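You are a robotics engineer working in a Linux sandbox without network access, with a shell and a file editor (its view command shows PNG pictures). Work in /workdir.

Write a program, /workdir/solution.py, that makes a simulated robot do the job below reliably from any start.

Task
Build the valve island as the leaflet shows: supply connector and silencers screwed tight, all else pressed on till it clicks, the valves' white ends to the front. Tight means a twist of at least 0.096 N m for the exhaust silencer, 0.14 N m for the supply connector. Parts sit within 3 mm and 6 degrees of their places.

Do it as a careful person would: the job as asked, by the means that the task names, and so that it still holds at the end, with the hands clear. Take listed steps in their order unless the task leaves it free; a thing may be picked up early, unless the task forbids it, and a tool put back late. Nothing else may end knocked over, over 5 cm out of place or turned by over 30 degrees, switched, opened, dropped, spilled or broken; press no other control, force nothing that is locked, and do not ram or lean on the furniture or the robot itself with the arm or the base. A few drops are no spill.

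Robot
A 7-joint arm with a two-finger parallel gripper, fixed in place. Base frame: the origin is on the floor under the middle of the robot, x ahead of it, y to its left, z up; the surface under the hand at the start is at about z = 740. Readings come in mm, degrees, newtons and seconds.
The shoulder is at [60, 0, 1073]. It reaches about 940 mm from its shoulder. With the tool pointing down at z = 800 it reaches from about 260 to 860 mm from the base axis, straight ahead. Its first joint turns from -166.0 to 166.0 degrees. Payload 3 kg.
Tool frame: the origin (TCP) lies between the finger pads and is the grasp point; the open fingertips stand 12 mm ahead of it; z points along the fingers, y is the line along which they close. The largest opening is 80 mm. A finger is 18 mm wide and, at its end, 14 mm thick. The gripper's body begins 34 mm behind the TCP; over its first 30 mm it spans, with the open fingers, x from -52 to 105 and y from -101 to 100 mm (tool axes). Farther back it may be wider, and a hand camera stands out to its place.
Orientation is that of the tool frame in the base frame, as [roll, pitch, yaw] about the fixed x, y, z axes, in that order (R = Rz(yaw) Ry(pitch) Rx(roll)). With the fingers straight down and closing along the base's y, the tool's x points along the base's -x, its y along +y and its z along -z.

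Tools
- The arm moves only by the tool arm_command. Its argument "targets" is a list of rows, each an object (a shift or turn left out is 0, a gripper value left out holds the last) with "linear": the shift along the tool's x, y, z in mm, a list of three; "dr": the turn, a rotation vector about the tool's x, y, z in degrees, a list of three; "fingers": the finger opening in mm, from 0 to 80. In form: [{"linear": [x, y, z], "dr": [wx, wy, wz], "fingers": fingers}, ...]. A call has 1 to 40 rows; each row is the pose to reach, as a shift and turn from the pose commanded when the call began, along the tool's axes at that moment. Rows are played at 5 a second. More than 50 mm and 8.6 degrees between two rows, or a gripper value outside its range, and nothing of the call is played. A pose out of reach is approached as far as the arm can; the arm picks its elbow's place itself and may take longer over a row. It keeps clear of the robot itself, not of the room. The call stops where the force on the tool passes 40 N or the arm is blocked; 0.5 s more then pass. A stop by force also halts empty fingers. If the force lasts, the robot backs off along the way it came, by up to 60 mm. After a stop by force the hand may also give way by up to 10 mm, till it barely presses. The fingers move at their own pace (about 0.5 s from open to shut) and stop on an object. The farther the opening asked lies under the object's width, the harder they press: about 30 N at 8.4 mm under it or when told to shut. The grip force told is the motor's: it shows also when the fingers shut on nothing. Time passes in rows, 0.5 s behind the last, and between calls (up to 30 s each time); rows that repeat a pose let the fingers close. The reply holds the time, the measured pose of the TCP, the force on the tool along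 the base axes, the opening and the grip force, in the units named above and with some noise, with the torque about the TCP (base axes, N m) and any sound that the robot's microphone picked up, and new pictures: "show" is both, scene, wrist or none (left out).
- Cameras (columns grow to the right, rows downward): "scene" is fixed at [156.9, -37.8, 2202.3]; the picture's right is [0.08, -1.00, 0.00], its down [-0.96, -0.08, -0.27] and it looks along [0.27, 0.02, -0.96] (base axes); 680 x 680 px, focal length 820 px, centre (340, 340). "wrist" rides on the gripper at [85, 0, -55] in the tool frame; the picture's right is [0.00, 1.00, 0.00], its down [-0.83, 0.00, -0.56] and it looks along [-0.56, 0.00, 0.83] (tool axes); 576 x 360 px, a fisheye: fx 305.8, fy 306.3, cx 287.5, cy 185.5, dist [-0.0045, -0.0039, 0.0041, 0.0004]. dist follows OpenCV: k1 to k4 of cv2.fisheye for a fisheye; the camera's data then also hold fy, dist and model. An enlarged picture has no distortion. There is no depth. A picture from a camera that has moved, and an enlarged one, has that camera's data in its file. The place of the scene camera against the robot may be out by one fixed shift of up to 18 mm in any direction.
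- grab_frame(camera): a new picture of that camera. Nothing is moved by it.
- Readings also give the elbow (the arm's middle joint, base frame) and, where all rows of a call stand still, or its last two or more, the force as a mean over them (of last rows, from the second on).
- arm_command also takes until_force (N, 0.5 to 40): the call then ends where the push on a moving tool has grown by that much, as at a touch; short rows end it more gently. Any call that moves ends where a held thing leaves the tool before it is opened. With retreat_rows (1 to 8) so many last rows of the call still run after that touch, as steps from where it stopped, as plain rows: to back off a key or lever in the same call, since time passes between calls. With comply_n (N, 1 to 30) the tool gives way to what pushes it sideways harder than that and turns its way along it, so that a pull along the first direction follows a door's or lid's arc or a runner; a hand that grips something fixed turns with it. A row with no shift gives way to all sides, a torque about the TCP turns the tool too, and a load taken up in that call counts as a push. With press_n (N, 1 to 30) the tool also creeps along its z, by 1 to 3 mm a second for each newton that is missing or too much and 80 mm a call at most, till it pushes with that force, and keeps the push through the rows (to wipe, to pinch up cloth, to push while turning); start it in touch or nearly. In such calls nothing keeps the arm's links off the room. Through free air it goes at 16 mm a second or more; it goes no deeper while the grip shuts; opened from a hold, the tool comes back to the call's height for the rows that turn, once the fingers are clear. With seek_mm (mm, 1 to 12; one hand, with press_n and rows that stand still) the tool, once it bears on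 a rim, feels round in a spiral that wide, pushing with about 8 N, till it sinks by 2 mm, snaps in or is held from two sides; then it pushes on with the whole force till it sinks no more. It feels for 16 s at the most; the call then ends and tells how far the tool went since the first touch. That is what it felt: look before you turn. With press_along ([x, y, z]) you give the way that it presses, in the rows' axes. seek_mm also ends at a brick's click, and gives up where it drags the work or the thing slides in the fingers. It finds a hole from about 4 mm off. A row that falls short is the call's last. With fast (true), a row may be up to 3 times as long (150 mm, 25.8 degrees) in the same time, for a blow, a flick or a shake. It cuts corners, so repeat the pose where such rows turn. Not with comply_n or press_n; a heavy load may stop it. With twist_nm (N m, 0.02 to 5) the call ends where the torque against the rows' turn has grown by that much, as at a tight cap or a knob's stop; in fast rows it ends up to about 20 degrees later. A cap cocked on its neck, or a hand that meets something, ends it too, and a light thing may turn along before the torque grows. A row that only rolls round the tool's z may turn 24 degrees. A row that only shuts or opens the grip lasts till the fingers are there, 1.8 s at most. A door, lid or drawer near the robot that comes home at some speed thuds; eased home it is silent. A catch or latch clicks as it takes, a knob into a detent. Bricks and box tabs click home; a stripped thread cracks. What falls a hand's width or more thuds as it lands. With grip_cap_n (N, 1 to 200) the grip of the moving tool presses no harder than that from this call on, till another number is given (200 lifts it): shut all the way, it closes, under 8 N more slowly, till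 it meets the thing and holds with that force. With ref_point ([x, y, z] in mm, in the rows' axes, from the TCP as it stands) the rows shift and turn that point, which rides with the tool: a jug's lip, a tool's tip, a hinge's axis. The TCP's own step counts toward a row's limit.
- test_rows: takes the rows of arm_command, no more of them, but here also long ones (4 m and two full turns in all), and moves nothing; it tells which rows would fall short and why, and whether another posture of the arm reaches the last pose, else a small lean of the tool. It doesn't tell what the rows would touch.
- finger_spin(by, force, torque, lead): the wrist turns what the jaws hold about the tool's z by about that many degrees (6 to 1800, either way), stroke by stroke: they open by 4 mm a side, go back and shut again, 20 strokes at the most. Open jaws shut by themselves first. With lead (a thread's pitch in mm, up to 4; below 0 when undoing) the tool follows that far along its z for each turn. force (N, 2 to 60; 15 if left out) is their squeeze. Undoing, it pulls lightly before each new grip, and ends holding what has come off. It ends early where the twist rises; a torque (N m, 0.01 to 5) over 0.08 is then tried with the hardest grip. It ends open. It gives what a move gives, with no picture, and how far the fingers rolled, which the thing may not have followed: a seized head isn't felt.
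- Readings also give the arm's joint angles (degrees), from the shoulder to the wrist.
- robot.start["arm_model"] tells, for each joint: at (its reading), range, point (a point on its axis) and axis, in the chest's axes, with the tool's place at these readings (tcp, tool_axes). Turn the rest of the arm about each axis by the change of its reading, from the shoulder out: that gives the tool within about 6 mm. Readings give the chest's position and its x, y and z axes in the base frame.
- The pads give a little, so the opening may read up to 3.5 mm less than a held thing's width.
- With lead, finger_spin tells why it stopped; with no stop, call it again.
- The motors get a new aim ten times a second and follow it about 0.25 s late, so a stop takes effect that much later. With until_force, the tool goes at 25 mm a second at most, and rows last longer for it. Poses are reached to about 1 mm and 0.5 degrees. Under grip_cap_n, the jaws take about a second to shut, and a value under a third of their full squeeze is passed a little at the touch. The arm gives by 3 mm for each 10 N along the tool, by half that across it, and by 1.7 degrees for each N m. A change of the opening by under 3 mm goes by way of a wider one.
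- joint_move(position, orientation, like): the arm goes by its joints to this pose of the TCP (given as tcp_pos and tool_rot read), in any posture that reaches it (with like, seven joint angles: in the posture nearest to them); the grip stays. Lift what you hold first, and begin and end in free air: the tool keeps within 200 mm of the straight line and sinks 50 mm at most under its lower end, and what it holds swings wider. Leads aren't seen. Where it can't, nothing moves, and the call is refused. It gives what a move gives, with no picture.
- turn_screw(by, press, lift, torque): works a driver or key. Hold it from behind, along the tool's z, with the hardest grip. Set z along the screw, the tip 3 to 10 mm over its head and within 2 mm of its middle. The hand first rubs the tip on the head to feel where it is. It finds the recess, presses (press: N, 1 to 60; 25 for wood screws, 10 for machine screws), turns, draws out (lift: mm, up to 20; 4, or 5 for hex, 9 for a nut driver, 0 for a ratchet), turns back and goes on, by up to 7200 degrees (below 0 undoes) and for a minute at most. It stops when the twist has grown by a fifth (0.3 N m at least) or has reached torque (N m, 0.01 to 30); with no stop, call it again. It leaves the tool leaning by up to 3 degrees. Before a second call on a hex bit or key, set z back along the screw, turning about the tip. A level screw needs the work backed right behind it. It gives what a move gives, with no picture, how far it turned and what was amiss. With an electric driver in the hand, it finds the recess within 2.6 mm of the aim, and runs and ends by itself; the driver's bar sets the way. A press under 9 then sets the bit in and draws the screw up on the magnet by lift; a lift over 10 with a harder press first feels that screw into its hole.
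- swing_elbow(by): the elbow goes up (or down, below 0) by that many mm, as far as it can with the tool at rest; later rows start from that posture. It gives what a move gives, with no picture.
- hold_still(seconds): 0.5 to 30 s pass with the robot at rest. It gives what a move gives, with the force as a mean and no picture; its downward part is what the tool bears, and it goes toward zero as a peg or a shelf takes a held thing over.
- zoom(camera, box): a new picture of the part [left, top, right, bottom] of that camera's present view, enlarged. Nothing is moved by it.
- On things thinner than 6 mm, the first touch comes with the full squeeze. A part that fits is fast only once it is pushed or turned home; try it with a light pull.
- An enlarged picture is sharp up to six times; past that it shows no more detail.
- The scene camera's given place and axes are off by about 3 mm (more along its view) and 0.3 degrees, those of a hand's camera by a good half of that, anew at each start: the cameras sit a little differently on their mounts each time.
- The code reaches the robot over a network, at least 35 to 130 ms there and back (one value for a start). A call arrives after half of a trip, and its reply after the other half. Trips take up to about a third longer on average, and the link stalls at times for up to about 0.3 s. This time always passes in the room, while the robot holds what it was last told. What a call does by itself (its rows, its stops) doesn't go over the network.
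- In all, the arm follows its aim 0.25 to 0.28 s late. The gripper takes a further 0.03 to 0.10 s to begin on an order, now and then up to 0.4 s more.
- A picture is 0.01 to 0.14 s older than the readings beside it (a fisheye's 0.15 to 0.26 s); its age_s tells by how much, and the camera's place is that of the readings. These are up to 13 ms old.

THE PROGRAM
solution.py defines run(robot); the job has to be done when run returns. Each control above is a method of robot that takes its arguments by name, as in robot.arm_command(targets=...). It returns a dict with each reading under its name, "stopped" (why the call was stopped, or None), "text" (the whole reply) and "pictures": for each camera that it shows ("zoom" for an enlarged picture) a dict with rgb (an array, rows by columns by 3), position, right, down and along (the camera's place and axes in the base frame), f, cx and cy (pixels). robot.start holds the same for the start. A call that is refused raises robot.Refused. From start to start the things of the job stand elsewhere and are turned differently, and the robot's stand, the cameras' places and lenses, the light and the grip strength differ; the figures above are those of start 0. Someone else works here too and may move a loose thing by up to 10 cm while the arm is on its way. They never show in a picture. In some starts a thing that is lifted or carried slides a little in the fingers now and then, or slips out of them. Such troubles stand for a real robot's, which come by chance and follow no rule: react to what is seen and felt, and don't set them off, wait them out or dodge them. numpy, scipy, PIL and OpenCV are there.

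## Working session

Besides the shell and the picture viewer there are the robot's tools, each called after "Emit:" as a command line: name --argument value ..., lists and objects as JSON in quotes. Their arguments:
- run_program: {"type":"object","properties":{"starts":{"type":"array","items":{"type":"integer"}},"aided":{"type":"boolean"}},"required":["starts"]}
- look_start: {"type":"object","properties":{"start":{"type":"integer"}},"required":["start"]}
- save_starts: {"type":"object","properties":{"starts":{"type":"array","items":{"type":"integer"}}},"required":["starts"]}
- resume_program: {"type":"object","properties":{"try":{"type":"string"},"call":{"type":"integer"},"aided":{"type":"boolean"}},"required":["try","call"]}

Start 0 reads:
time_s: 0.0
tcp_pos: [477.3, -91.0, 1074.8]
tool_rot: [-180.0, 0.0, -180.0]
wrist_force: [0.5, 0.5, 0.0]
torque: [0.0, 0.0, 0.0]
finger_gap: 80.1
grasp_force: 0.2
joint angles: [-11.0, -21.0, -1.2, 140.3, -0.5, 60.7, -11.9]
elbow: [21.2, 4.6, 1395.7]
chest position: [0.1, 0.1, 1073.0]
chest axes: [[1.0, -0.0002, 0.0], [0.0002, 1.0, 0.0], [0.0, 0.0, 1.0]]
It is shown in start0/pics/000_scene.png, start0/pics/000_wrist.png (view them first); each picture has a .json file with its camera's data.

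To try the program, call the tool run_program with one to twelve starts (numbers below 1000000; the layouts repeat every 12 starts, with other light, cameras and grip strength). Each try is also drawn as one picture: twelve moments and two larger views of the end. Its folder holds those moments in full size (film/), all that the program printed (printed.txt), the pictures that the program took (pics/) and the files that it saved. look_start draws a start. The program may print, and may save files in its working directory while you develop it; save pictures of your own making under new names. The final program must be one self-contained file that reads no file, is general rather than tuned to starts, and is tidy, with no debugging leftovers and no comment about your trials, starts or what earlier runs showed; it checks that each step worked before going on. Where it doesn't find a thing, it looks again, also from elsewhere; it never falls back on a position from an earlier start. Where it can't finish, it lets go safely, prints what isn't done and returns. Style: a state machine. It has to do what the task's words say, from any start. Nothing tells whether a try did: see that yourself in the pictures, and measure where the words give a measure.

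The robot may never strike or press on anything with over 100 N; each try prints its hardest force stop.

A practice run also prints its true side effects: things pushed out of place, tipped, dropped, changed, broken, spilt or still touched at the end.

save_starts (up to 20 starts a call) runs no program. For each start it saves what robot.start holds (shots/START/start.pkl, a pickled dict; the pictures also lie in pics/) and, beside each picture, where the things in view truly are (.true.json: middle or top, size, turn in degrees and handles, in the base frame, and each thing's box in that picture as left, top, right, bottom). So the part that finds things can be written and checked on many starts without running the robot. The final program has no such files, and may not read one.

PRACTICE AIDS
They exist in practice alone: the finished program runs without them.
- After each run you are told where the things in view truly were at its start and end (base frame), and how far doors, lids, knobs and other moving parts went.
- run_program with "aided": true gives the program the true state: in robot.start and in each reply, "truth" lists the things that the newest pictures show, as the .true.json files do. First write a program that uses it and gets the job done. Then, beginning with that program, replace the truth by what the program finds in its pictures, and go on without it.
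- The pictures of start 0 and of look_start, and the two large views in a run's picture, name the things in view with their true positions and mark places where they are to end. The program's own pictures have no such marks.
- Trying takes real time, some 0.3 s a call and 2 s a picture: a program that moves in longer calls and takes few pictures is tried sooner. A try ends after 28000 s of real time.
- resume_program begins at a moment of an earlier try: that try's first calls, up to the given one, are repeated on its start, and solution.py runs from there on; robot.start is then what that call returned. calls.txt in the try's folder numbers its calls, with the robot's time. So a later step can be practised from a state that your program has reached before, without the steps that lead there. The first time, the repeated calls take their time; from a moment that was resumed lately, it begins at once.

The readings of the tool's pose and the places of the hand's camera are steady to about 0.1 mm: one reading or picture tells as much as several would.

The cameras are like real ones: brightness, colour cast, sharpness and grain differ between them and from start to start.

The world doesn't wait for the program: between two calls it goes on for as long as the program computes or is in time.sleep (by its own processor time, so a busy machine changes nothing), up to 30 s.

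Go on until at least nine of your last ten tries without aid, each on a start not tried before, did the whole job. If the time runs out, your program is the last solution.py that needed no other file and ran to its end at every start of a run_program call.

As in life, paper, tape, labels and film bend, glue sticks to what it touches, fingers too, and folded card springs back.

```bash
cd /workdir; ls -laR . | head -50; cat start0/pics/*.json; nproc; free -g; python3 -c "import cv2, scipy, numpy; print(cv2.__version__, scipy.__version__, numpy.__version__)"; pip list 2>/dev/null
```

```text
.:
total 16
drwxr-xr-x  4 agent agent 4096 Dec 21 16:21 .
drwxr-xr-x 22 root  root  4096 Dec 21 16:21 ..
drwxr-xr-x  2 agent agent 4096 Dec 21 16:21 pics
drwxr-xr-x  3 agent agent 4096 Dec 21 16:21 start0

./pics:
total 8
drwxr-xr-x 2 agent agent 4096 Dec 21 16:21 .
drwxr-xr-x 4 agent agent 4096 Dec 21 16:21 ..

./start0:
total 12
drwxr-xr-x 3 agent agent 4096 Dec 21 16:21 .
drwxr-xr-x 4 agent agent 4096 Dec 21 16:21 ..
drwxr-xr-x 2 agent agent 4096 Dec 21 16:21 pics

./start0/pics:
total 768
drwxr-xr-x 2 agent agent   4096 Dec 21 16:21 .
drwxr-xr-x 3 agent agent   4096 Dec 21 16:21 ..
-rw-r--r-- 1 agent agent    193 Jan  1  1970 000_scene.json
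-rw-r--r-- 1 agent agent 517619 Jan  1  1970 000_scene.png
-rw-r--r-- 1 agent agent    269 Jan  1  1970 000_wrist.json
-rw-r--r-- 1 agent agent 247410 Jan  1  1970 000_wrist.png
{"position": [156.9, -37.8, 2202.3], "right": [0.0841, -0.9965, 0.0], "down": [-0.9603, -0.081, -0.267], "along": [0.266, 0.0224, -0.9637], "f": 820.2, "cx": 340.0, "cy": 340.0, "age_s": 0.019}{"position": [390.9, -90.1, 1130.5], "right": [-0.0013, 1.0, 0.0016], "down": [0.8269, 0.0002, 0.5623], "along": [0.5623, 0.002, -0.8269], "f": 305.8, "cx": 287.5, "cy": 185.5, "fy": 306.3, "dist": [-0.0045, -0.0039, 0.0041, 0.0004], "model": "fisheye", "age_s": 0.179}2
               total        used        free      shared  buff/cache   available
Mem:               3           0           3           0           0           3
Swap:              0           0           0
4.12.0 1.16.1 2.3.5
```

View /workdir/start0/pics/000_scene.png

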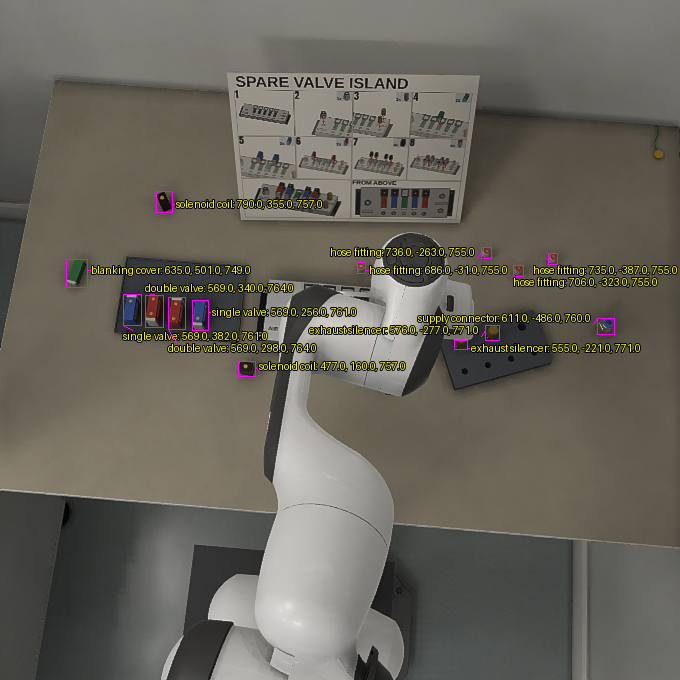

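View /workdir/start0/pics/000_wrist.png

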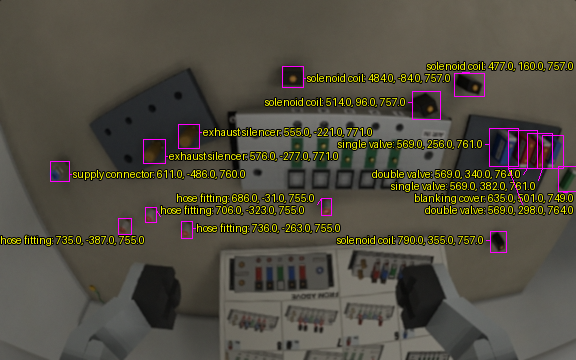

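Emit:
save_starts --starts '[0,1,2,3,4,5,6,7,8,9,10,11]'

```text
shots/0: start.pkl, pics/000_scene.true.json, pics/000_wrist.true.json
shots/1: start.pkl, pics/000_scene.true.json, pics/000_wrist.true.json
shots/2: start.pkl, pics/000_scene.true.json, pics/000_wrist.true.json
shots/3: start.pkl, pics/000_scene.true.json, pics/000_wrist.true.json
shots/4: start.pkl, pics/000_scene.true.json, pics/000_wrist.true.json
shots/5: start.pkl, pics/000_scene.true.json, pics/000_wrist.true.json
shots/6: start.pkl, pics/000_scene.true.json, pics/000_wrist.true.json
shots/7: start.pkl, pics/000_scene.true.json, pics/000_wrist.true.json
shots/8: start.pkl, pics/000_scene.true.json, pics/000_wrist.true.json
shots/9: start.pkl, pics/000_scene.true.json, pics/000_wrist.true.json
shots/10: start.pkl, pics/000_scene.true.json, pics/000_wrist.true.json
shots/11: start.pkl, pics/000_scene.true.json, pics/000_wrist.true.json
```

```bash
cd /workdir; ls -R shots/0; cat shots/0/pics/000_scene.true.json; echo; cat shots/0/pics/000_wrist.true.json; echo; python3 -c "
import pickle
d=pickle.load(open('shots/0/start.pkl','rb'))
for k,v in d.items():
    if k!='pictures': print(k,':',v)
for k,v in d['pictures'].items():
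    print(k,{a:(b if a!='rgb' else b.shape) for a,b in v.items()})
"
```

```text
shots/0:
pics
start.pkl

shots/0/pics:
000_scene.json
000_scene.png
000_scene.true.json
000_wrist.json
000_wrist.png
000_wrist.true.json
{"time_s": 0.0, "things": [{"name": "double valve", "centre": [569.0, 340.0, 764.0], "size": [18.0, 48.0, 38.0], "yaw": -90.0, "tilt": 0, "foot_top_z": [745.0, 783.0], "box": [145, 295, 163, 327]}, {"name": "single valve", "centre": [569.0, 382.0, 761.0], "size": [18.0, 48.0, 32.0], "yaw": 90.0, "tilt": 0, "foot_top_z": [745.0, 777.0], "box": [123, 294, 141, 325]}, {"name": "blanking cover", "centre": [635.0, 501.0, 749.0], "size": [18.0, 48.0, 18.0], "yaw": -101.0, "tilt": 0, "foot_top_z": [740.0, 758.0], "box": [66, 259, 87, 287]}, {"name": "single valve", "centre": [569.0, 256.0, 761.0], "size": [18.0, 48.0, 32.0], "yaw": -90.0, "tilt": 0, "foot_top_z": [745.0, 777.0], "box": [192, 300, 208, 330]}, {"name": "double valve", "centre": [569.0, 298.0, 764.0], "size": [18.0, 48.0, 38.0], "yaw": 90.0, "tilt": 0, "foot_top_z": [745.0, 783.0], "box": [168, 297, 185, 329]}, {"name": "solenoid coil", "centre": [790.0, 355.0, 757.0], "size": [18.0, 24.0, 34.0], "yaw": -60.0, "tilt": 0, "foot_top_z": [740.0, 774.0], "box": [156, 191, 172, 212]}, {"name": "hose fitting", "centre": [735.0, -387.0, 755.0], "size": [14.0, 14.0, 31.0], "yaw": 63.0, "tilt": 0, "foot_top_z": [740.0, 771.0], "box": [548, 253, 557, 264]}, {"name": "solenoid coil", "centre": [514.0, 96.0, 757.0], "size": [18.0, 24.0, 34.0], "yaw": 28.0, "tilt": 0, "foot_top_z": [740.0, 774.0]}, {"name": "hose fitting", "centre": [706.0, -323.0, 755.0], "size": [14.0, 14.0, 31.0], "yaw": -131.0, "tilt": 0, "foot_top_z": [740.0, 771.0], "box": [513, 265, 523, 276]}, {"name": "solenoid coil", "centre": [477.0,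 160.0, 757.0], "size": [18.0, 24.0, 34.0], "yaw": -6.0, "tilt": 0, "foot_top_z": [740.0, 774.0], "box": [238, 361, 255, 376]}, {"name": "hose fitting", "centre": [736.0, -263.0, 755.0], "size": [14.0, 14.0, 31.0], "yaw": -33.0, "tilt": 0, "foot_top_z": [740.0, 771.0], "box": [481, 247, 491, 258]}, {"name": "solenoid coil", "centre": [484.0, -84.0, 757.0], "size": [18.0, 24.0, 34.0], "yaw": -1.0, "tilt": 0, "foot_top_z": [740.0, 774.0]}, {"name": "hose fitting", "centre": [686.0, -31.0, 755.0], "size": [14.0, 14.0, 31.0], "yaw": 142.0, "tilt": 0, "foot_top_z": [740.0, 771.0], "box": [357, 262, 365, 273]}, {"name": "exhaust silencer", "centre": [555.0, -221.0, 771.0], "size": [20.0, 18.0, 45.0], "yaw": -70.0, "tilt": 0, "foot_top_z": [749.0, 794.0], "box": [454, 340, 467, 349]}, {"name": "exhaust silencer", "centre": [576.0, -277.0, 771.0], "size": [20.0, 18.0, 45.0], "yaw": -70.0, "tilt": 0, "foot_top_z": [749.0, 794.0], "box": [485, 325, 499, 340]}, {"name": "supply connector", "centre": [611.0, -486.0, 760.0], "size": [27.0, 23.0, 40.0], "yaw": -3.0, "tilt": 0, "foot_top_z": [740.0, 780.0], "box": [597, 318, 614, 334]}]}
{"time_s": 0.0, "things": [{"name": "double valve", "centre": [569.0, 340.0, 764.0], "size": [18.0, 48.0, 38.0], "yaw": -90.0, "tilt": 0, "foot_top_z": [745.0, 783.0], "box": [527, 133, 552, 168]}, {"name": "single valve", "centre": [569.0, 382.0, 761.0], "size": [18.0, 48.0, 32.0], "yaw": 90.0, "tilt": 0, "foot_top_z": [745.0, 777.0], "box": [542, 135, 563, 168]}, {"name": "blanking cover", "centre": [635.0, 501.0, 749.0], "size": [18.0, 48.0, 18.0], "yaw": -101.0, "tilt": 0, "foot_top_z": [740.0, 758.0], "box": [558, 166, 577, 191]}, {"name": "single valve", "centre": [569.0, 256.0, 761.0], "size": [18.0, 48.0, 32.0], "yaw": -90.0, "tilt": 0, "foot_top_z":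 [745.0, 777.0], "box": [489, 128, 518, 166]}, {"name": "double valve", "centre": [569.0, 298.0, 764.0], "size": [18.0, 48.0, 38.0], "yaw": 90.0, "tilt": 0, "foot_top_z": [745.0, 783.0], "box": [508, 130, 537, 168]}, {"name": "solenoid coil", "centre": [790.0, 355.0, 757.0], "size": [18.0, 24.0, 34.0], "yaw": -60.0, "tilt": 0, "foot_top_z": [740.0, 774.0], "box": [490, 231, 506, 252]}, {"name": "hose fitting", "centre": [735.0, -387.0, 755.0], "size": [14.0, 14.0, 31.0], "yaw": 63.0, "tilt": 0, "foot_top_z": [740.0, 771.0], "box": [118, 218, 131, 234]}, {"name": "solenoid coil", "centre": [514.0, 96.0, 757.0], "size": [18.0, 24.0, 34.0], "yaw": 28.0, "tilt": 0, "foot_top_z": [740.0, 774.0], "box": [412, 91, 440, 119]}, {"name": "hose fitting", "centre": [706.0, -323.0, 755.0], "size": [14.0, 14.0, 31.0], "yaw": -131.0, "tilt": 0, "foot_top_z": [740.0, 771.0], "box": [145, 207, 156, 222]}, {"name": "solenoid coil", "centre": [477.0, 160.0, 757.0], "size": [18.0, 24.0, 34.0], "yaw": -6.0, "tilt": 0, "foot_top_z": [740.0, 774.0], "box": [454, 73, 484, 96]}, {"name": "hose fitting", "centre": [736.0, -263.0, 755.0], "size": [14.0, 14.0, 31.0], "yaw": -33.0, "tilt": 0, "foot_top_z": [740.0, 771.0], "box": [181, 221, 192, 238]}, {"name": "solenoid coil", "centre": [484.0, -84.0, 757.0], "size": [18.0, 24.0, 34.0], "yaw": -1.0, "tilt": 0, "foot_top_z": [740.0, 774.0], "box": [282, 66, 303, 87]}, {"name": "hose fitting", "centre": [686.0, -31.0, 755.0], "size": [14.0, 14.0, 31.0], "yaw": 142.0, "tilt": 0, "foot_top_z": [740.0, 771.0], "box": [321, 198, 331, 215]}, {"name": "exhaust silencer", "centre": [555.0, -221.0, 771.0], "size": [20.0, 18.0, 45.0], "yaw": -70.0, "tilt": 0, "foot_top_z": [749.0, 794.0], "box": [178, 124, 199, 148]}, {"name": "exhaust silencer", "centre": [576.0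, -277.0, 771.0], "size": [20.0, 18.0, 45.0], "yaw": -70.0, "tilt": 0, "foot_top_z": [749.0, 794.0], "box": [143, 139, 165, 163]}, {"name": "supply connector", "centre": [611.0, -486.0, 760.0], "size": [27.0, 23.0, 40.0], "yaw": -3.0, "tilt": 0, "foot_top_z": [740.0, 780.0], "box": [50, 161, 69, 181]}]}
stopped : None
text : time_s: 0.0
tcp_pos: [477.3, -91.0, 1074.8]
tool_rot: [-180.0, 0.0, -180.0]
wrist_force: [0.5, 0.5, 0.0]
torque: [0.0, 0.0, 0.0]
finger_gap: 80.1
grasp_force: 0.2
joint angles: [-11.0, -21.0, -1.2, 140.3, -0.5, 60.7, -11.9]
elbow: [21.2, 4.6, 1395.7]
chest position: [0.1, 0.1, 1073.0]
chest axes: [[1.0, -0.0002, 0.0], [0.0002, 1.0, 0.0], [0.0, 0.0, 1.0]]
time_s : 0.0
tcp_pos : [477.3, -91.0, 1074.8]
tool_rot : [-180.0, 0.0, -180.0]
wrist_force : [0.5, 0.5, 0.0]
torque : [0.0, 0.0, 0.0]
finger_gap : 80.1
grasp_force : 0.2
joint angles : [-11.0, -21.0, -1.2, 140.3, -0.5, 60.7, -11.9]
elbow : [21.2, 4.6, 1395.7]
chest position : [0.1, 0.1, 1073.0]
chest axes : [[1.0, -0.0002, 0.0], [0.0002, 1.0, 0.0], [0.0, 0.0, 1.0]]
arm_model : {'at': [-11.0, -21.01, -1.21, 140.27, -0.5, 60.73, -11.87], 'range': [[-164.0, 164.0], [-99.0, 99.0], [-164.0, 164.0], [6.0, 174.0], [-164.0, 164.0], [-33.0, 179.0], [-209.0, 119.0]], 'point': [[60.0, 0.0, 0.0], [60.0, 0.0, 0.0], [-51.2, 21.6, 295.0], [24.1, 5.2, 324.6], [391.2, -72.8, 208.8], [391.2, -72.8, 208.8], [477.3, -90.9, 101.8]], 'axis': [[0.0, 0.0, 1.0], [0.1909, 0.9816, 0.0], [-0.3519, 0.0684, 0.9335], [0.2102, 0.9776, 0.0076], [0.8536, -0.1797, -0.4889], [0.206, 0.9785, 0.0], [0.0, 0.0, -1.0]], 'slides': [False, False, False, False, False, False, False], 'tcp': [477.3, -90.9, 1.8], 'tool_axes': [[-1.0, 0.0003, 0.0], [0.0003, 1.0, 0.0], [0.0, 0.0, -1.0]]}
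scene {'position': array([ 156.9,  -37.8, 2202.3]), 'right': array([ 0.0841, -0.9965,  0.    ]), 'down': array([-0.9603, -0.081 , -0.267 ]), 'along': array([ 0.266 ,  0.0224, -0.9637]), 'f': 820.2, 'cx': 340.0, 'cy': 340.0, 'age_s': 0.019, 'rgb': (680, 680, 3)}
wrist {'position': array([ 390.9,  -90.1, 1130.5]), 'right': array([-0.0013,  1.    ,  0.0016]), 'down': array([8.269e-01, 2.000e-04, 5.623e-01]), 'along': array([ 0.5623,  0.002 , -0.8269]), 'f': 305.8, 'cx': 287.5, 'cy': 185.5, 'fy': 306.3, 'dist': array([-0.0045, -0.0039,  0.0041,  0.0004]), 'model': 'fisheye', 'age_s': 0.179, 'rgb': (360, 576, 3)}
```

```bash
cd /workdir; mkdir -p dev v; python3 -c "
import pickle,cv2,numpy as np
ims=[];ws=[]
for s in range(12):
    d=pickle.load(open(f'shots/{s}/start.pkl','rb'))
    ims.append(d['pictures']['scene']['rgb'][:,:,::-1]); ws.append(d['pictures']['wrist']['rgb'][:,:,::-1])
    print(s,d['tcp_pos'],d['tool_rot'],d['pictures']['scene']['position'],d['pictures']['scene']['f'],d['pictures']['wrist']['f'],[ (k,v) for k,v in d.items() if 'chest' in k and 'pos' in k])
for k in range(2):
    cv2.imwrite(f'v/scenes{k}.png',np.vstack([np.hstack(ims[6*k+3*r:6*k+3*r+3]) for r in range(2)]))
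cv2.imwrite('v/wrists.png',np.vstack([np.hstack(ws[3*r:3*r+3]) for r in range(4)]))
"
```

```text
0 [477.3, -91.0, 1074.8] [-180.0, 0.0, -180.0] [ 156.9  -37.8 2202.3] 820.2 305.8 [('chest position', [0.1, 0.1, 1073.0])]
1 [375.0, 308.1, 1025.6] [-180.0, 0.0, 180.0] [ 113.2 -178.6 1805. ] 633.5 305.8 [('chest position', [-0.0, 0.0, 1073.0])]
2 [481.1, 151.1, 1033.5] [180.0, 0.0, 180.0] [-301.8  555.5 1998.5] 845.6 305.8 [('chest position', [0.0, -0.2, 1072.9])]
3 [388.6, 2.2, 1063.8] [180.0, 0.0, 180.0] [ 377.5   -7.3 2137.5] 797.7 305.8 [('chest position', [0.2, -0.1, 1073.0])]
4 [423.5, -148.1, 994.7] [-180.0, 0.0, 180.0] [ 131.5  198.7 1803.5] 868.3 305.8 [('chest position', [0.0, -0.2, 1073.0])]
5 [417.5, 123.4, 1040.1] [180.0, 0.0, -180.0] [ 357.9 -197.2 1812.2] 640.7 305.8 [('chest position', [-0.1, -0.0, 1072.9])]
6 [240.8, 441.0, 1004.0] [-180.0, 0.0, 180.0] [-496.8  284.  1223.1] 613.3 305.8 [('chest position', [0.1, 0.1, 1072.9])]
7 [372.9, 417.6, 997.4] [180.0, 0.0, -179.9] [ 113.1  491.8 1803.4] 725.2 305.8 [('chest position', [-0.1, -0.2, 1073.0])]
8 [478.6, 78.5, 1089.8] [180.0, 0.0, -180.0] [ 202.3  343.3 1802.4] 677.4 305.8 [('chest position', [0.1, 0.0, 1072.9])]
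9 [412.5, 255.7, 1057.8] [180.0, 0.0, -179.9] [ 344.7  260.8 1866.7] 636.3 305.8 [('chest position', [0.1, -0.1, 1073.2])]
10 [345.6, 340.6, 1076.8] [180.0, 0.0, 180.0] [ 401.7  213.9 1748.6] 599.3 305.8 [('chest position', [0.0, 0.2, 1073.0])]
11 [42.6, 429.5, 1073.9] [-180.0, 0.0, 180.0] [ 147.5  165.5 1782.3] 686.1 305.8 [('chest position', [-0.1, -0.1, 1073.2])]
```

View /workdir/v/scenes0.png

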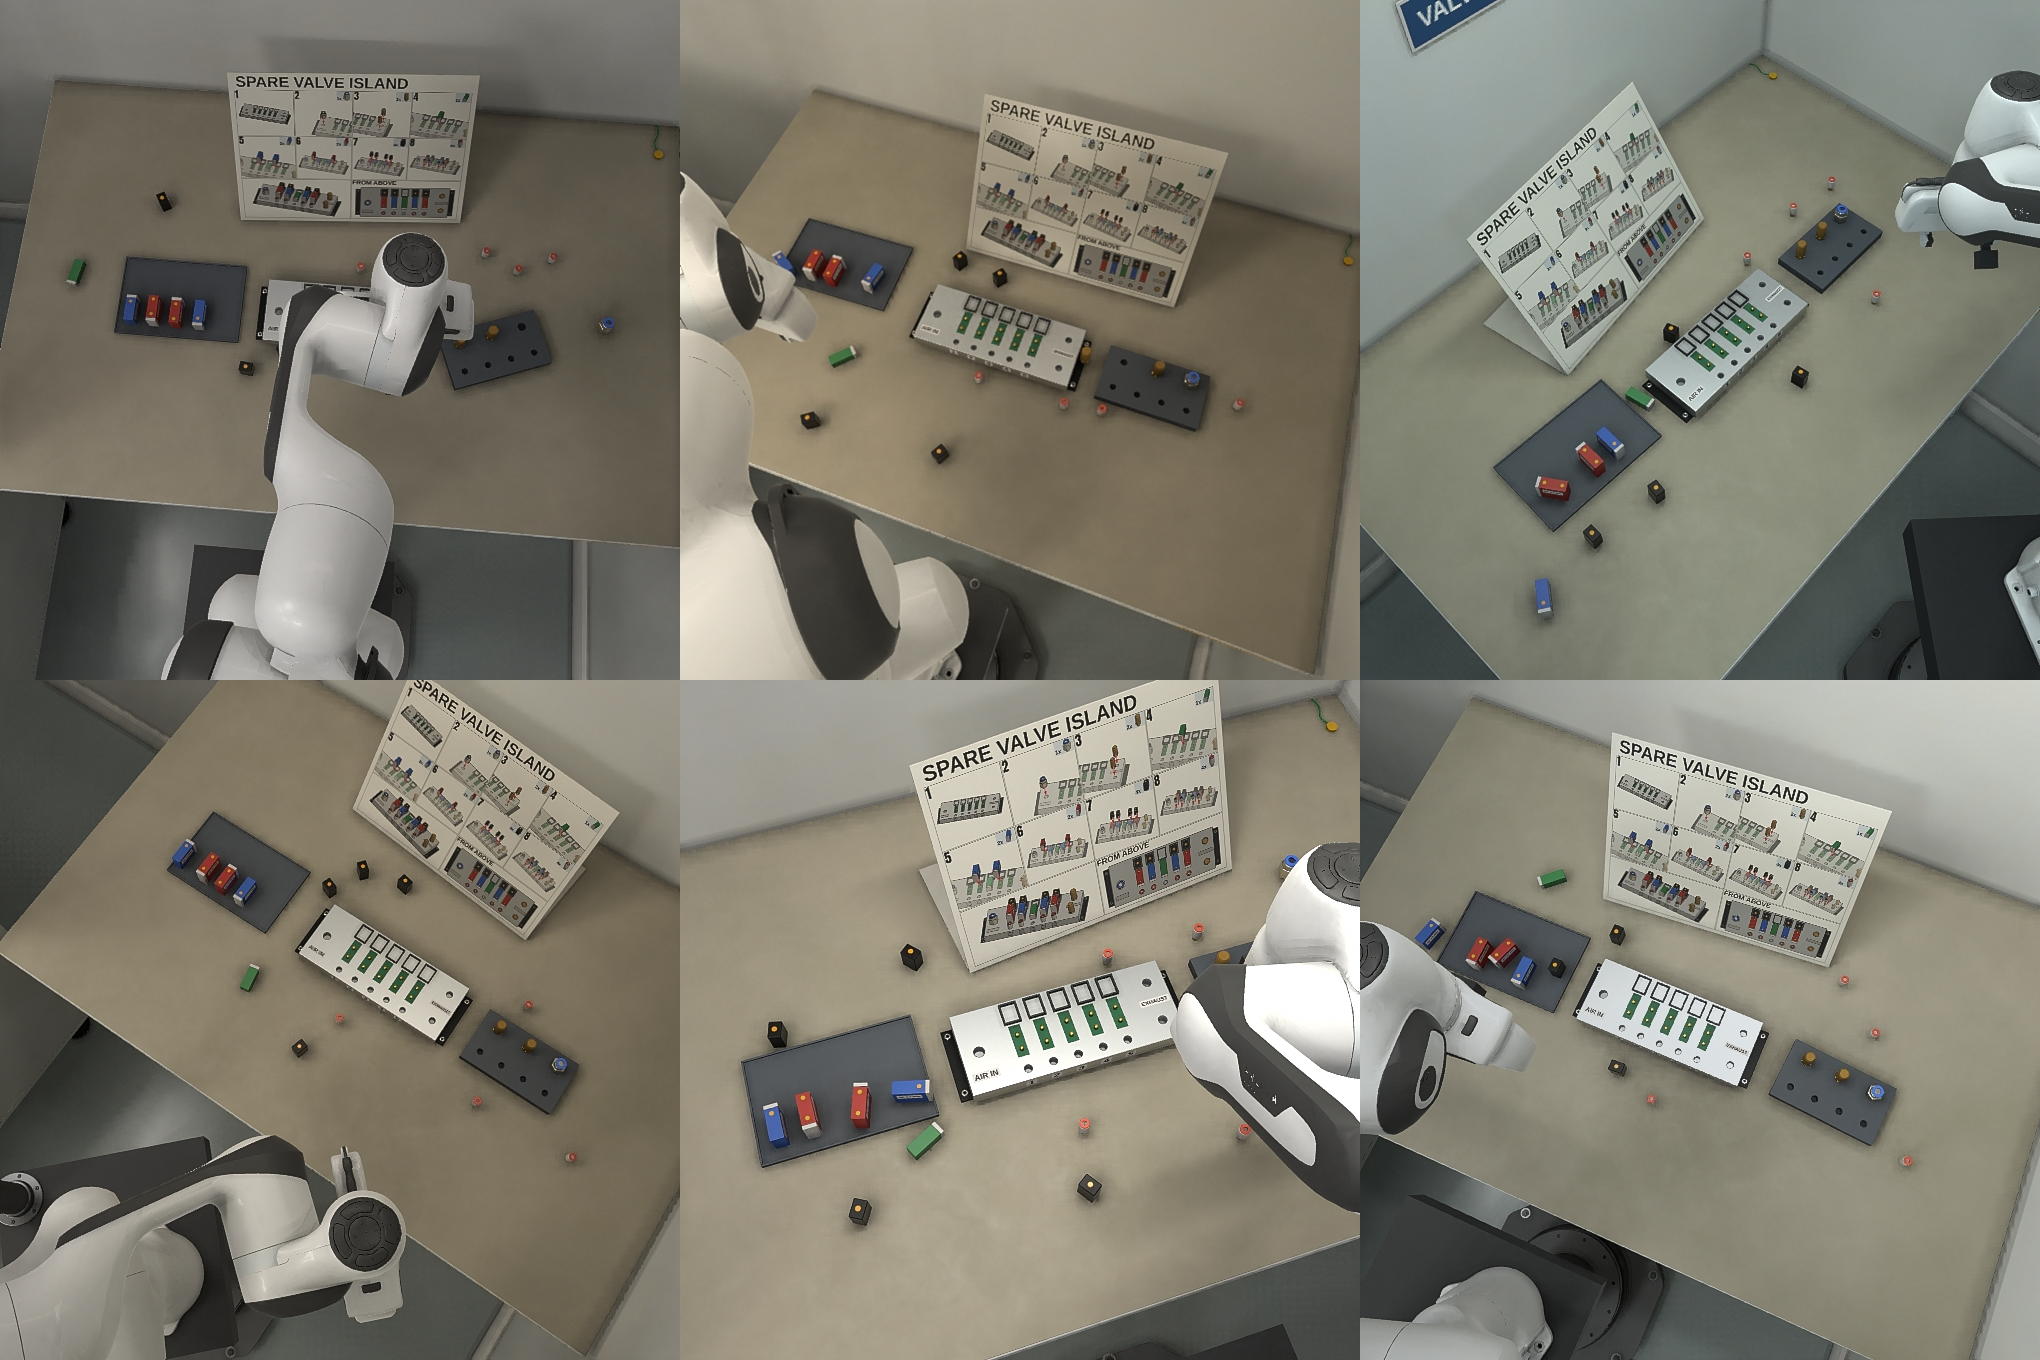

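View /workdir/v/scenes1.png

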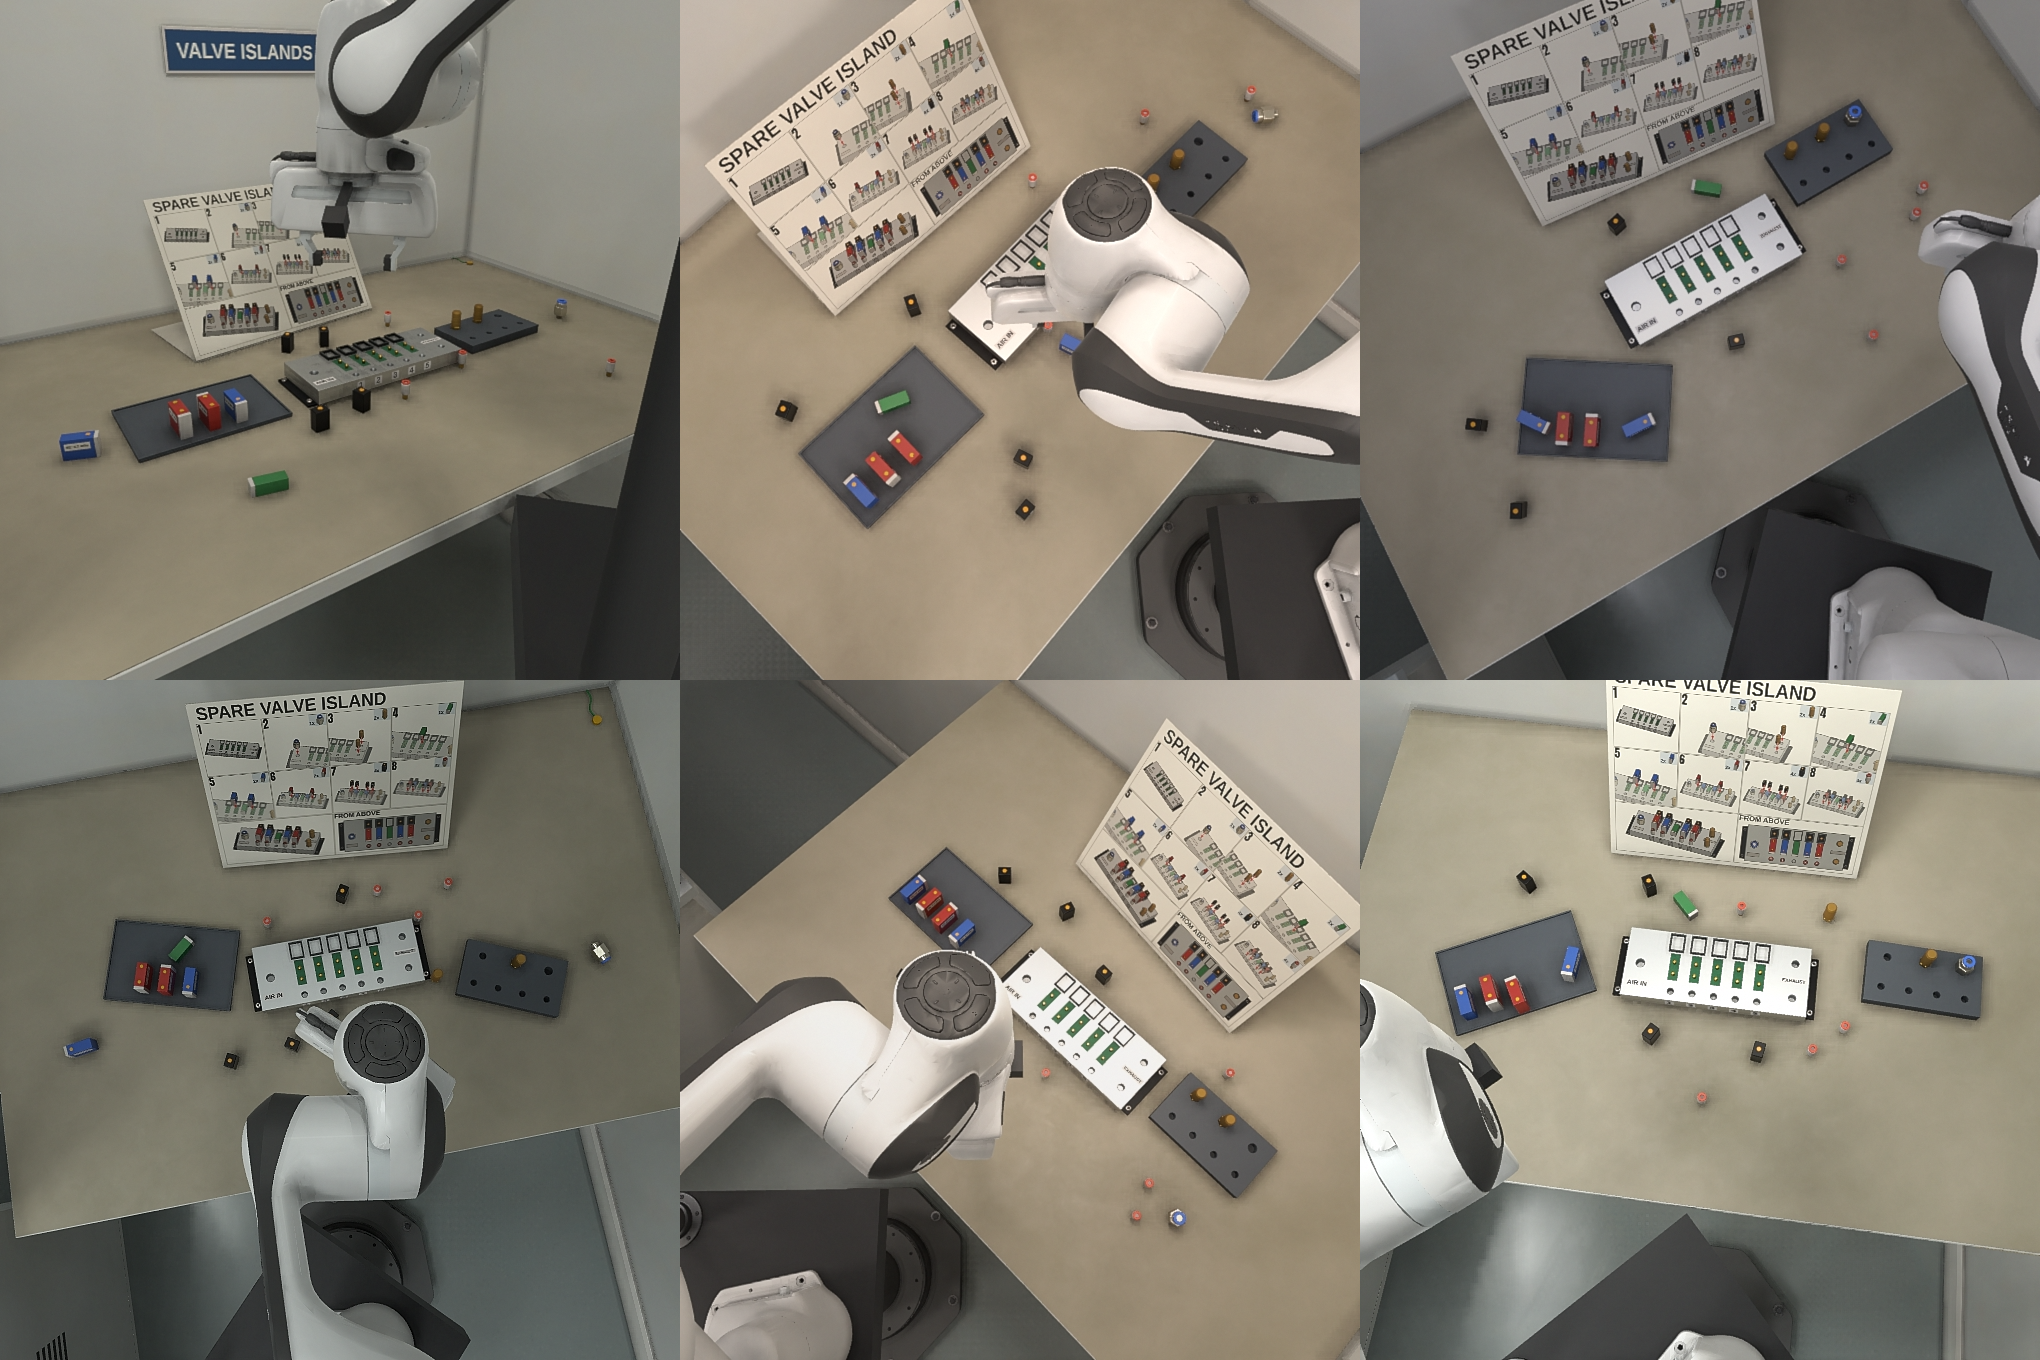

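```bash
cd /workdir; python3 -c "
import json,math
for s in range(12):
    print('start',s)
    a=json.load(open(f'shots/{s}/pics/000_scene.true.json'))['things']
    for t in sorted(a,key=lambda t:t['name']):
        c=t['centre']
        extra={k:v for k,v in t.items() if k not in('name','centre','size','yaw','tilt','foot_top_z','box')}
        print('  ',t['name'][:8],[int(x) for x in c],'r%d'%math.hypot(c[0]-60,c[1]),int(t['yaw']),t['tilt'] or '',[int(x) for x in t['foot_top_z']],extra or '',end=';')
    print()
"
```

```text
start 0
   blanking [635, 501, 749] r762 -101  [740, 758] ;   double v [569, 340, 764] r612 -90  [745, 783] ;   double v [569, 298, 764] r589 90  [745, 783] ;   exhaust  [555, -221, 771] r542 -70  [749, 794] ;   exhaust  [576, -277, 771] r585 -70  [749, 794] ;   hose fit [735, -387, 755] r778 63  [740, 771] ;   hose fit [706, -323, 755] r722 -131  [740, 771] ;   hose fit [736, -263, 755] r725 -33  [740, 771] ;   hose fit [686, -31, 755] r626 142  [740, 771] ;   single v [569, 382, 761] r636 90  [745, 777] ;   single v [569, 256, 761] r569 -90  [745, 777] ;   solenoid [790, 355, 757] r811 -60  [740, 774] ;   solenoid [514, 96, 757] r464 28  [740, 774] ;   solenoid [477, 160, 757] r446 -6  [740, 774] ;   solenoid [484, -84, 757] r432 -1  [740, 774] ;   supply c [611, -486, 760] r734 -3  [740, 780] ;
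start 1
   blanking [457, 296, 749] r495 47  [740, 758] ;   double v [608, 427, 764] r694 -89  [745, 783] ;   double v [609, 385, 764] r670 91  [745, 783] ;   exhaust  [598, -120, 767] r551 142  [745, 790] ;   exhaust  [613, -248, 771] r606 -90  [749, 794] ;   hose fit [501, -111, 755] r454 112  [740, 771] ;   hose fit [498, 46, 755] r440 -146  [740, 771] ;   hose fit [512, -176, 755] r485 109  [740, 771] ;   hose fit [602, -397, 755] r671 -48  [740, 771] ;   single v [589, 484, 763] r717 148 5 [745, 781] ;   single v [621, 310, 761] r640 -98  [745, 777] ;   solenoid [715, 169, 757] r676 63  [740, 774] ;   solenoid [347, 58, 757] r292 -118  [740, 774] ;   solenoid [327, 291, 757] r394 36  [740, 774] ;   solenoid [705, 83, 757] r650 -127  [740, 774] ;   supply c [613, -308, 768] r632 -90  [748, 788] ;
start 2
   blanking [387, 633, 749] r712 -35  [740, 758] ;   double v [226, 767, 764] r784 168  [745, 783] ;   double v [273, 711, 764] r742 133  [745, 783] ;   exhaust  [672, 336, 771] r698 -45  [749, 794] ;   exhaust  [715, 293, 771] r717 -45  [749, 794] ;   hose fit [572, 211, 755] r553 98  [740, 771] ;   hose fit [785, 339, 755] r800 -100  [740, 771] ;   hose fit [668, 435, 755] r747 -164  [740, 771] ;   hose fit [849, 257, 755] r829 56  [740, 771] ;   single v [60, 772, 756] r772 -81  [740, 772] ;   single v [301, 680, 761] r721 -47  [745, 777] ;   solenoid [149, 704, 757] r709 133  [740, 774] ;   solenoid [218, 608, 757] r628 -55  [740, 774] ;   solenoid [510, 578, 757] r732 -28  [740, 774] ;   solenoid [414, 364, 757] r507 142  [740, 774] ;   supply c [757, 251, 768] r740 -45  [748, 788] ;
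start 3
   blanking [289, 483, 749] r534 145  [740, 758] ;   double v [249, 706, 764] r730 -45  [745, 783] ;   double v [279, 677, 764] r711 135  [745, 783] ;   exhaust  [708, 301, 771] r714 -45  [749, 794] ;   exhaust  [750, 258, 771] r736 -45  [749, 794] ;   hose fit [639, 182, 755] r606 75  [740, 771] ;   hose fit [770, 333, 755] r784 -156  [740, 771] ;   hose fit [434, 373, 755] r528 31  [740, 771] ;   hose fit [775, 58, 755] r717 -59  [740, 771] ;   single v [208, 746, 761] r760 135  [745, 777] ;   single v [308, 647, 761] r692 -45  [745, 777] ;   solenoid [604, 608, 757] r815 34  [740, 774] ;   solenoid [532, 651, 757] r804 -174  [740, 774] ;   solenoid [355, 334, 757] r445 -61  [740, 774] ;   solenoid [464, 627, 757] r745 24  [740, 774] ;   supply c [793, 216, 768] r764 -45  [748, 788] ;
start 4
   blanking [498, 209, 749] r485 27  [740, 758] ;   double v [569, 340, 764] r612 -90  [745, 783] ;   double v [562, 274, 764] r571 73  [745, 783] ;   exhaust  [613, -238, 771] r602 -90  [749, 794] ;   exhaust  [613, -298, 771] r628 -90  [749, 794] ;   hose fit [675, -232, 755] r657 -179  [740, 771] ;   hose fit [675, -98, 755] r622 -179  [740, 771] ;   hose fit [453, 14, 755] r393 -56  [740, 771] ;   hose fit [386, -174, 755] r369 -88  [740, 771] ;   single v [569, 382, 761] r636 90  [745, 777] ;   single v [562, 208, 763] r543 -16 4 [745, 780] ;   solenoid [377, 33, 757] r318 -55  [740, 774] ;   solenoid [432, 307, 757] r482 60  [740, 774] ;   solenoid [756, 159, 757] r713 131  [740, 774] ;   solenoid [695, 358, 757] r728 -105  [740, 774] ;   supply c [735, -399, 760] r784 -43  [740, 780] ;
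start 5
   blanking [750, 244, 749] r731 -137  [740, 758] ;   double v [569, 290, 764] r585 -90  [745, 783] ;   double v [586, 251, 764] r582 -108  [745, 783] ;   exhaust  [617, -297, 771] r631 -94  [749, 794] ;   exhaust  [612, -357, 771] r657 -94  [749, 794] ;   hose fit [526, -500, 755] r683 176  [740, 771] ;   hose fit [456, -85, 755] r405 166  [740, 771] ;   hose fit [771, -306, 755] r774 -150  [740, 771] ;   hose fit [704, -384, 755] r749 33  [740, 771] ;   single v [571, 391, 756] r643 77  [740, 772] ;   single v [569, 206, 761] r549 -90  [745, 777] ;   solenoid [465, 256, 757] r479 -120  [740, 774] ;   solenoid [482, -12, 757] r422 3  [740, 774] ;   solenoid [697, 88, 757] r643 -90  [740, 774] ;   solenoid [599, 157, 762] r561 -90  [745, 779] ;   supply c [608, -417, 768] r688 -94  [748, 788] ;
start 6
   blanking [104, 516, 749] r517 -146  [740, 758] ;   double v [197, 678, 764] r691 -45  [745, 783] ;   double v [227, 649, 764] r670 135  [745, 783] ;   exhaust  [641, 318, 771] r662 -42  [749, 794] ;   exhaust  [685, 277, 771] r683 -42  [749, 794] ;   hose fit [664, 454, 755] r755 17  [740, 771] ;   hose fit [372, 380, 755] r491 149  [740, 771] ;   hose fit [531, 51, 755] r473 -66  [740, 771] ;   hose fit [506, 299, 755] r536 -174  [740, 771] ;   single v [116, 784, 756] r785 26  [740, 772] ;   single v [256, 619, 761] r649 -45  [745, 777] ;   solenoid [323, 442, 757] r514 149  [740, 774] ;   solenoid [543, 557, 757] r737 -69  [740, 774] ;   solenoid [255, 489, 757] r526 45  [740, 774] ;   solenoid [502, 615, 757] r757 86  [740, 774] ;   supply c [791, 109, 760] r739 33  [740, 780] ;
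start 7
   blanking [334, 673, 754] r726 -162  [745, 763] ;   double v [237, 685, 764] r707 -48  [745, 783] ;   double v [265, 654, 764] r685 132  [745, 783] ;   exhaust  [658, 262, 771] r652 -47  [749, 794] ;   exhaust  [699, 218, 771] r675 -47  [749, 794] ;   hose fit [825, 78, 755] r768 19  [740, 771] ;   hose fit [437, 440, 755] r579 51  [740, 771] ;   hose fit [790, 258, 755] r774 -174  [740, 771] ;   hose fit [682, 448, 755] r766 163  [740, 771] ;   single v [209, 717, 761] r732 132  [745, 777] ;   single v [402, 400, 756] r526 -31  [740, 772] ;   solenoid [330, 827, 757] r869 69  [740, 774] ;   solenoid [171, 489, 757] r501 -134  [740, 774] ;   solenoid [482, 643, 757] r769 107  [740, 774] ;   solenoid [242, 488, 757] r520 150  [740, 774] ;   supply c [787, 55, 752] r729 -176 90 [734, 769] ;
start 8
   blanking [628, 441, 749] r719 -175  [740, 758] ;   double v [196, 545, 764] r561 -77  [745, 783] ;   double v [205, 504, 764] r524 103  [745, 783] ;   exhaust  [717, 324, 771] r732 -44  [749, 794] ;   exhaust  [760, 283, 771] r755 -44  [749, 794] ;   hose fit [672, 106, 755] r621 -119  [740, 771] ;   hose fit [719, 104, 755] r667 -80  [740, 771] ;   hose fit [461, 128, 755] r420 45  [740, 771] ;   hose fit [565, 203, 755] r544 6  [740, 771] ;   single v [194, 592, 763] r606 -10 4 [745, 780] ;   single v [231, 438, 761] r470 41  [745, 777] ;   solenoid [63, 577, 757] r577 105  [740, 774] ;   solenoid [167, 678, 757] r686 -170  [740, 774] ;   solenoid [529, 562, 757] r731 -120  [740, 774] ;   solenoid [395, 330, 757] r470 28  [740, 774] ;   supply c [803, 241, 768] r781 -44  [748, 788] ;
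start 9
   blanking [431, 660, 754] r757 86  [745, 763] ;   double v [350, 681, 764] r740 -61  [745, 783] ;   double v [370, 645, 764] r715 119  [745, 783] ;   exhaust  [646, 253, 762] r638 85  [740, 785] ;   exhaust  [746, 148, 771] r701 -69  [749, 794] ;   hose fit [721, 341, 755] r743 105  [740, 771] ;   hose fit [559, 559, 755] r749 93  [740, 771] ;   hose fit [720, 429, 755] r787 140  [740, 771] ;   hose fit [804, 329, 755] r813 106  [740, 771] ;   single v [188, 699, 756] r710 -127  [740, 772] ;   single v [391, 608, 761] r692 -61  [745, 777] ;   solenoid [478, 365, 757] r554 82  [740, 774] ;   solenoid [401, 394, 757] r521 -168  [740, 774] ;   solenoid [317, 467, 757] r533 -71  [740, 774] ;   solenoid [680, 478, 757] r782 -78  [740, 774] ;   supply c [852, 32, 752] r792 -23 90 [734, 769] ;
start 10
   blanking [336, 560, 752] r624 -31 24 [740, 764] ;   double v [233, 713, 764] r733 -45  [745, 783] ;   double v [262, 684, 764] r713 135  [745, 783] ;   exhaust  [683, 357, 771] r718 -45  [749, 794] ;   exhaust  [725, 314, 771] r735 -45  [749, 794] ;   hose fit [436, 398, 755] r547 30  [740, 771] ;   hose fit [595, 219, 755] r578 172  [740, 771] ;   hose fit [572, 171, 755] r539 -118  [740, 771] ;   hose fit [741, 394, 755] r786 41  [740, 771] ;   single v [203, 743, 761] r756 135  [745, 777] ;   single v [292, 654, 761] r693 -45  [745, 777] ;   solenoid [542, 574, 757] r749 -139  [740, 774] ;   solenoid [369, 773, 757] r832 -93  [740, 774] ;   solenoid [481, 697, 757] r814 -65  [740, 774] ;   solenoid [193, 572, 757] r587 59  [740, 774] ;   supply c [635, 166, 760] r598 53  [740, 780] ;
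start 11
   blanking [459, 609, 749] r728 -2  [740, 758] ;   double v [120, 667, 764] r669 -18  [745, 783] ;   double v [151, 639, 766] r645 166 4 [745, 786] ;   exhaust  [634, 450, 762] r729 -36  [740, 785] ;   exhaust  [700, 292, 771] r703 -47  [749, 794] ;   hose fit [524, 288, 755] r546 105  [740, 771] ;   hose fit [461, 290, 755] r494 -108  [740, 771] ;   hose fit [525, 545, 755] r716 -92  [740, 771] ;   hose fit [281, 334, 755] r400 47  [740, 771] ;   single v [80, 680, 761] r680 162  [745, 777] ;   single v [248, 632, 761] r659 -48  [745, 777] ;   solenoid [272, 803, 757] r830 -170  [740, 774] ;   solenoid [431, 673, 757] r768 -14  [740, 774] ;   solenoid [280, 462, 757] r511 -74  [740, 774] ;   solenoid [394, 339, 757] r475 126  [740, 774] ;   supply c [741, 248, 768] r724 -47  [748, 788] ;
```

Emit:
look_start --start 4

```text
time_s: 0.0
tcp_pos: [423.5, -148.1, 994.7]
tool_rot: [-180.0, 0.0, 180.0]
wrist_force: [-0.7, 0.4, -0.6]
torque: [0.0, -0.04, -0.01]
finger_gap: 79.8
grasp_force: 0.0
joint angles: [-0.5, -22.5, -22.2, 152.8, -11.0, 48.8, -13.8]
elbow: [9.5, -31.0, 1395.4]
chest position: [0.0, -0.2, 1073.0]
chest axes: [[1.0, 0.0, 0.0], [0.0, 1.0, 0.0], [0.0, 0.0, 1.0]]
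pictures: runs/002_start4/pics/000_scene.png, runs/002_start4/pics/000_wrist.png
```

View /workdir/runs/002_start4/pics/000_scene.png

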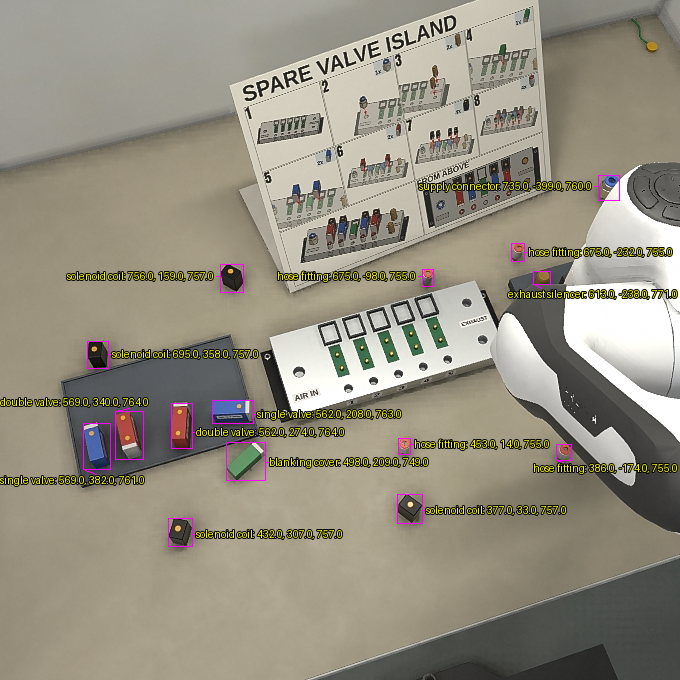

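```bash
cd /workdir; cat > solution.py <<'EOF'
import numpy as np, cv2, pickle
def run(robot):
    st = robot.start
    print(st.keys())
    print(st.get('truth'))
    out = {}
    boxes = dict(leaf=[220,0,560,300], l1=[235,85,345,165], l2=[335,50,445,150], l3=[395,20,545,130], l4=[250,140,400,270], l5=[390,130,555,240],
       man=[250,260,510,440], m1=[255,310,375,430], tray=[60,330,280,500], c=[380,420,480,540])
    for k,b in boxes.items():
        r = robot.zoom(camera='scene', box=b)
        p = r['pictures']['zoom']
        print(k, p['rgb'].shape, {a:v for a,v in p.items() if a!='rgb'})
    print(r['text'])
    r = robot.zoom(camera='wrist', box=[200,100,400,300])
    p = r['pictures']['zoom']
    print(p['rgb'].shape, {a:v for a,v in p.items() if a!='rgb'})
    print(r['text'], r.keys())
    r = robot.zoom(camera='wrist', box=[0,0,576,360])
    p = r['pictures']['zoom']
    print(p['rgb'].shape, {a:v for a,v in p.items() if a!='rgb'})
    r = robot.zoom(camera='wrist', box=[400,100,500,200])
    p = r['pictures']['zoom']
    print(p['rgb'].shape, {a:v for a,v in p.items() if a!='rgb'})
    print([m for m in dir(robot) if not m.startswith('_')])
EOF
```

```text
(no output)
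```

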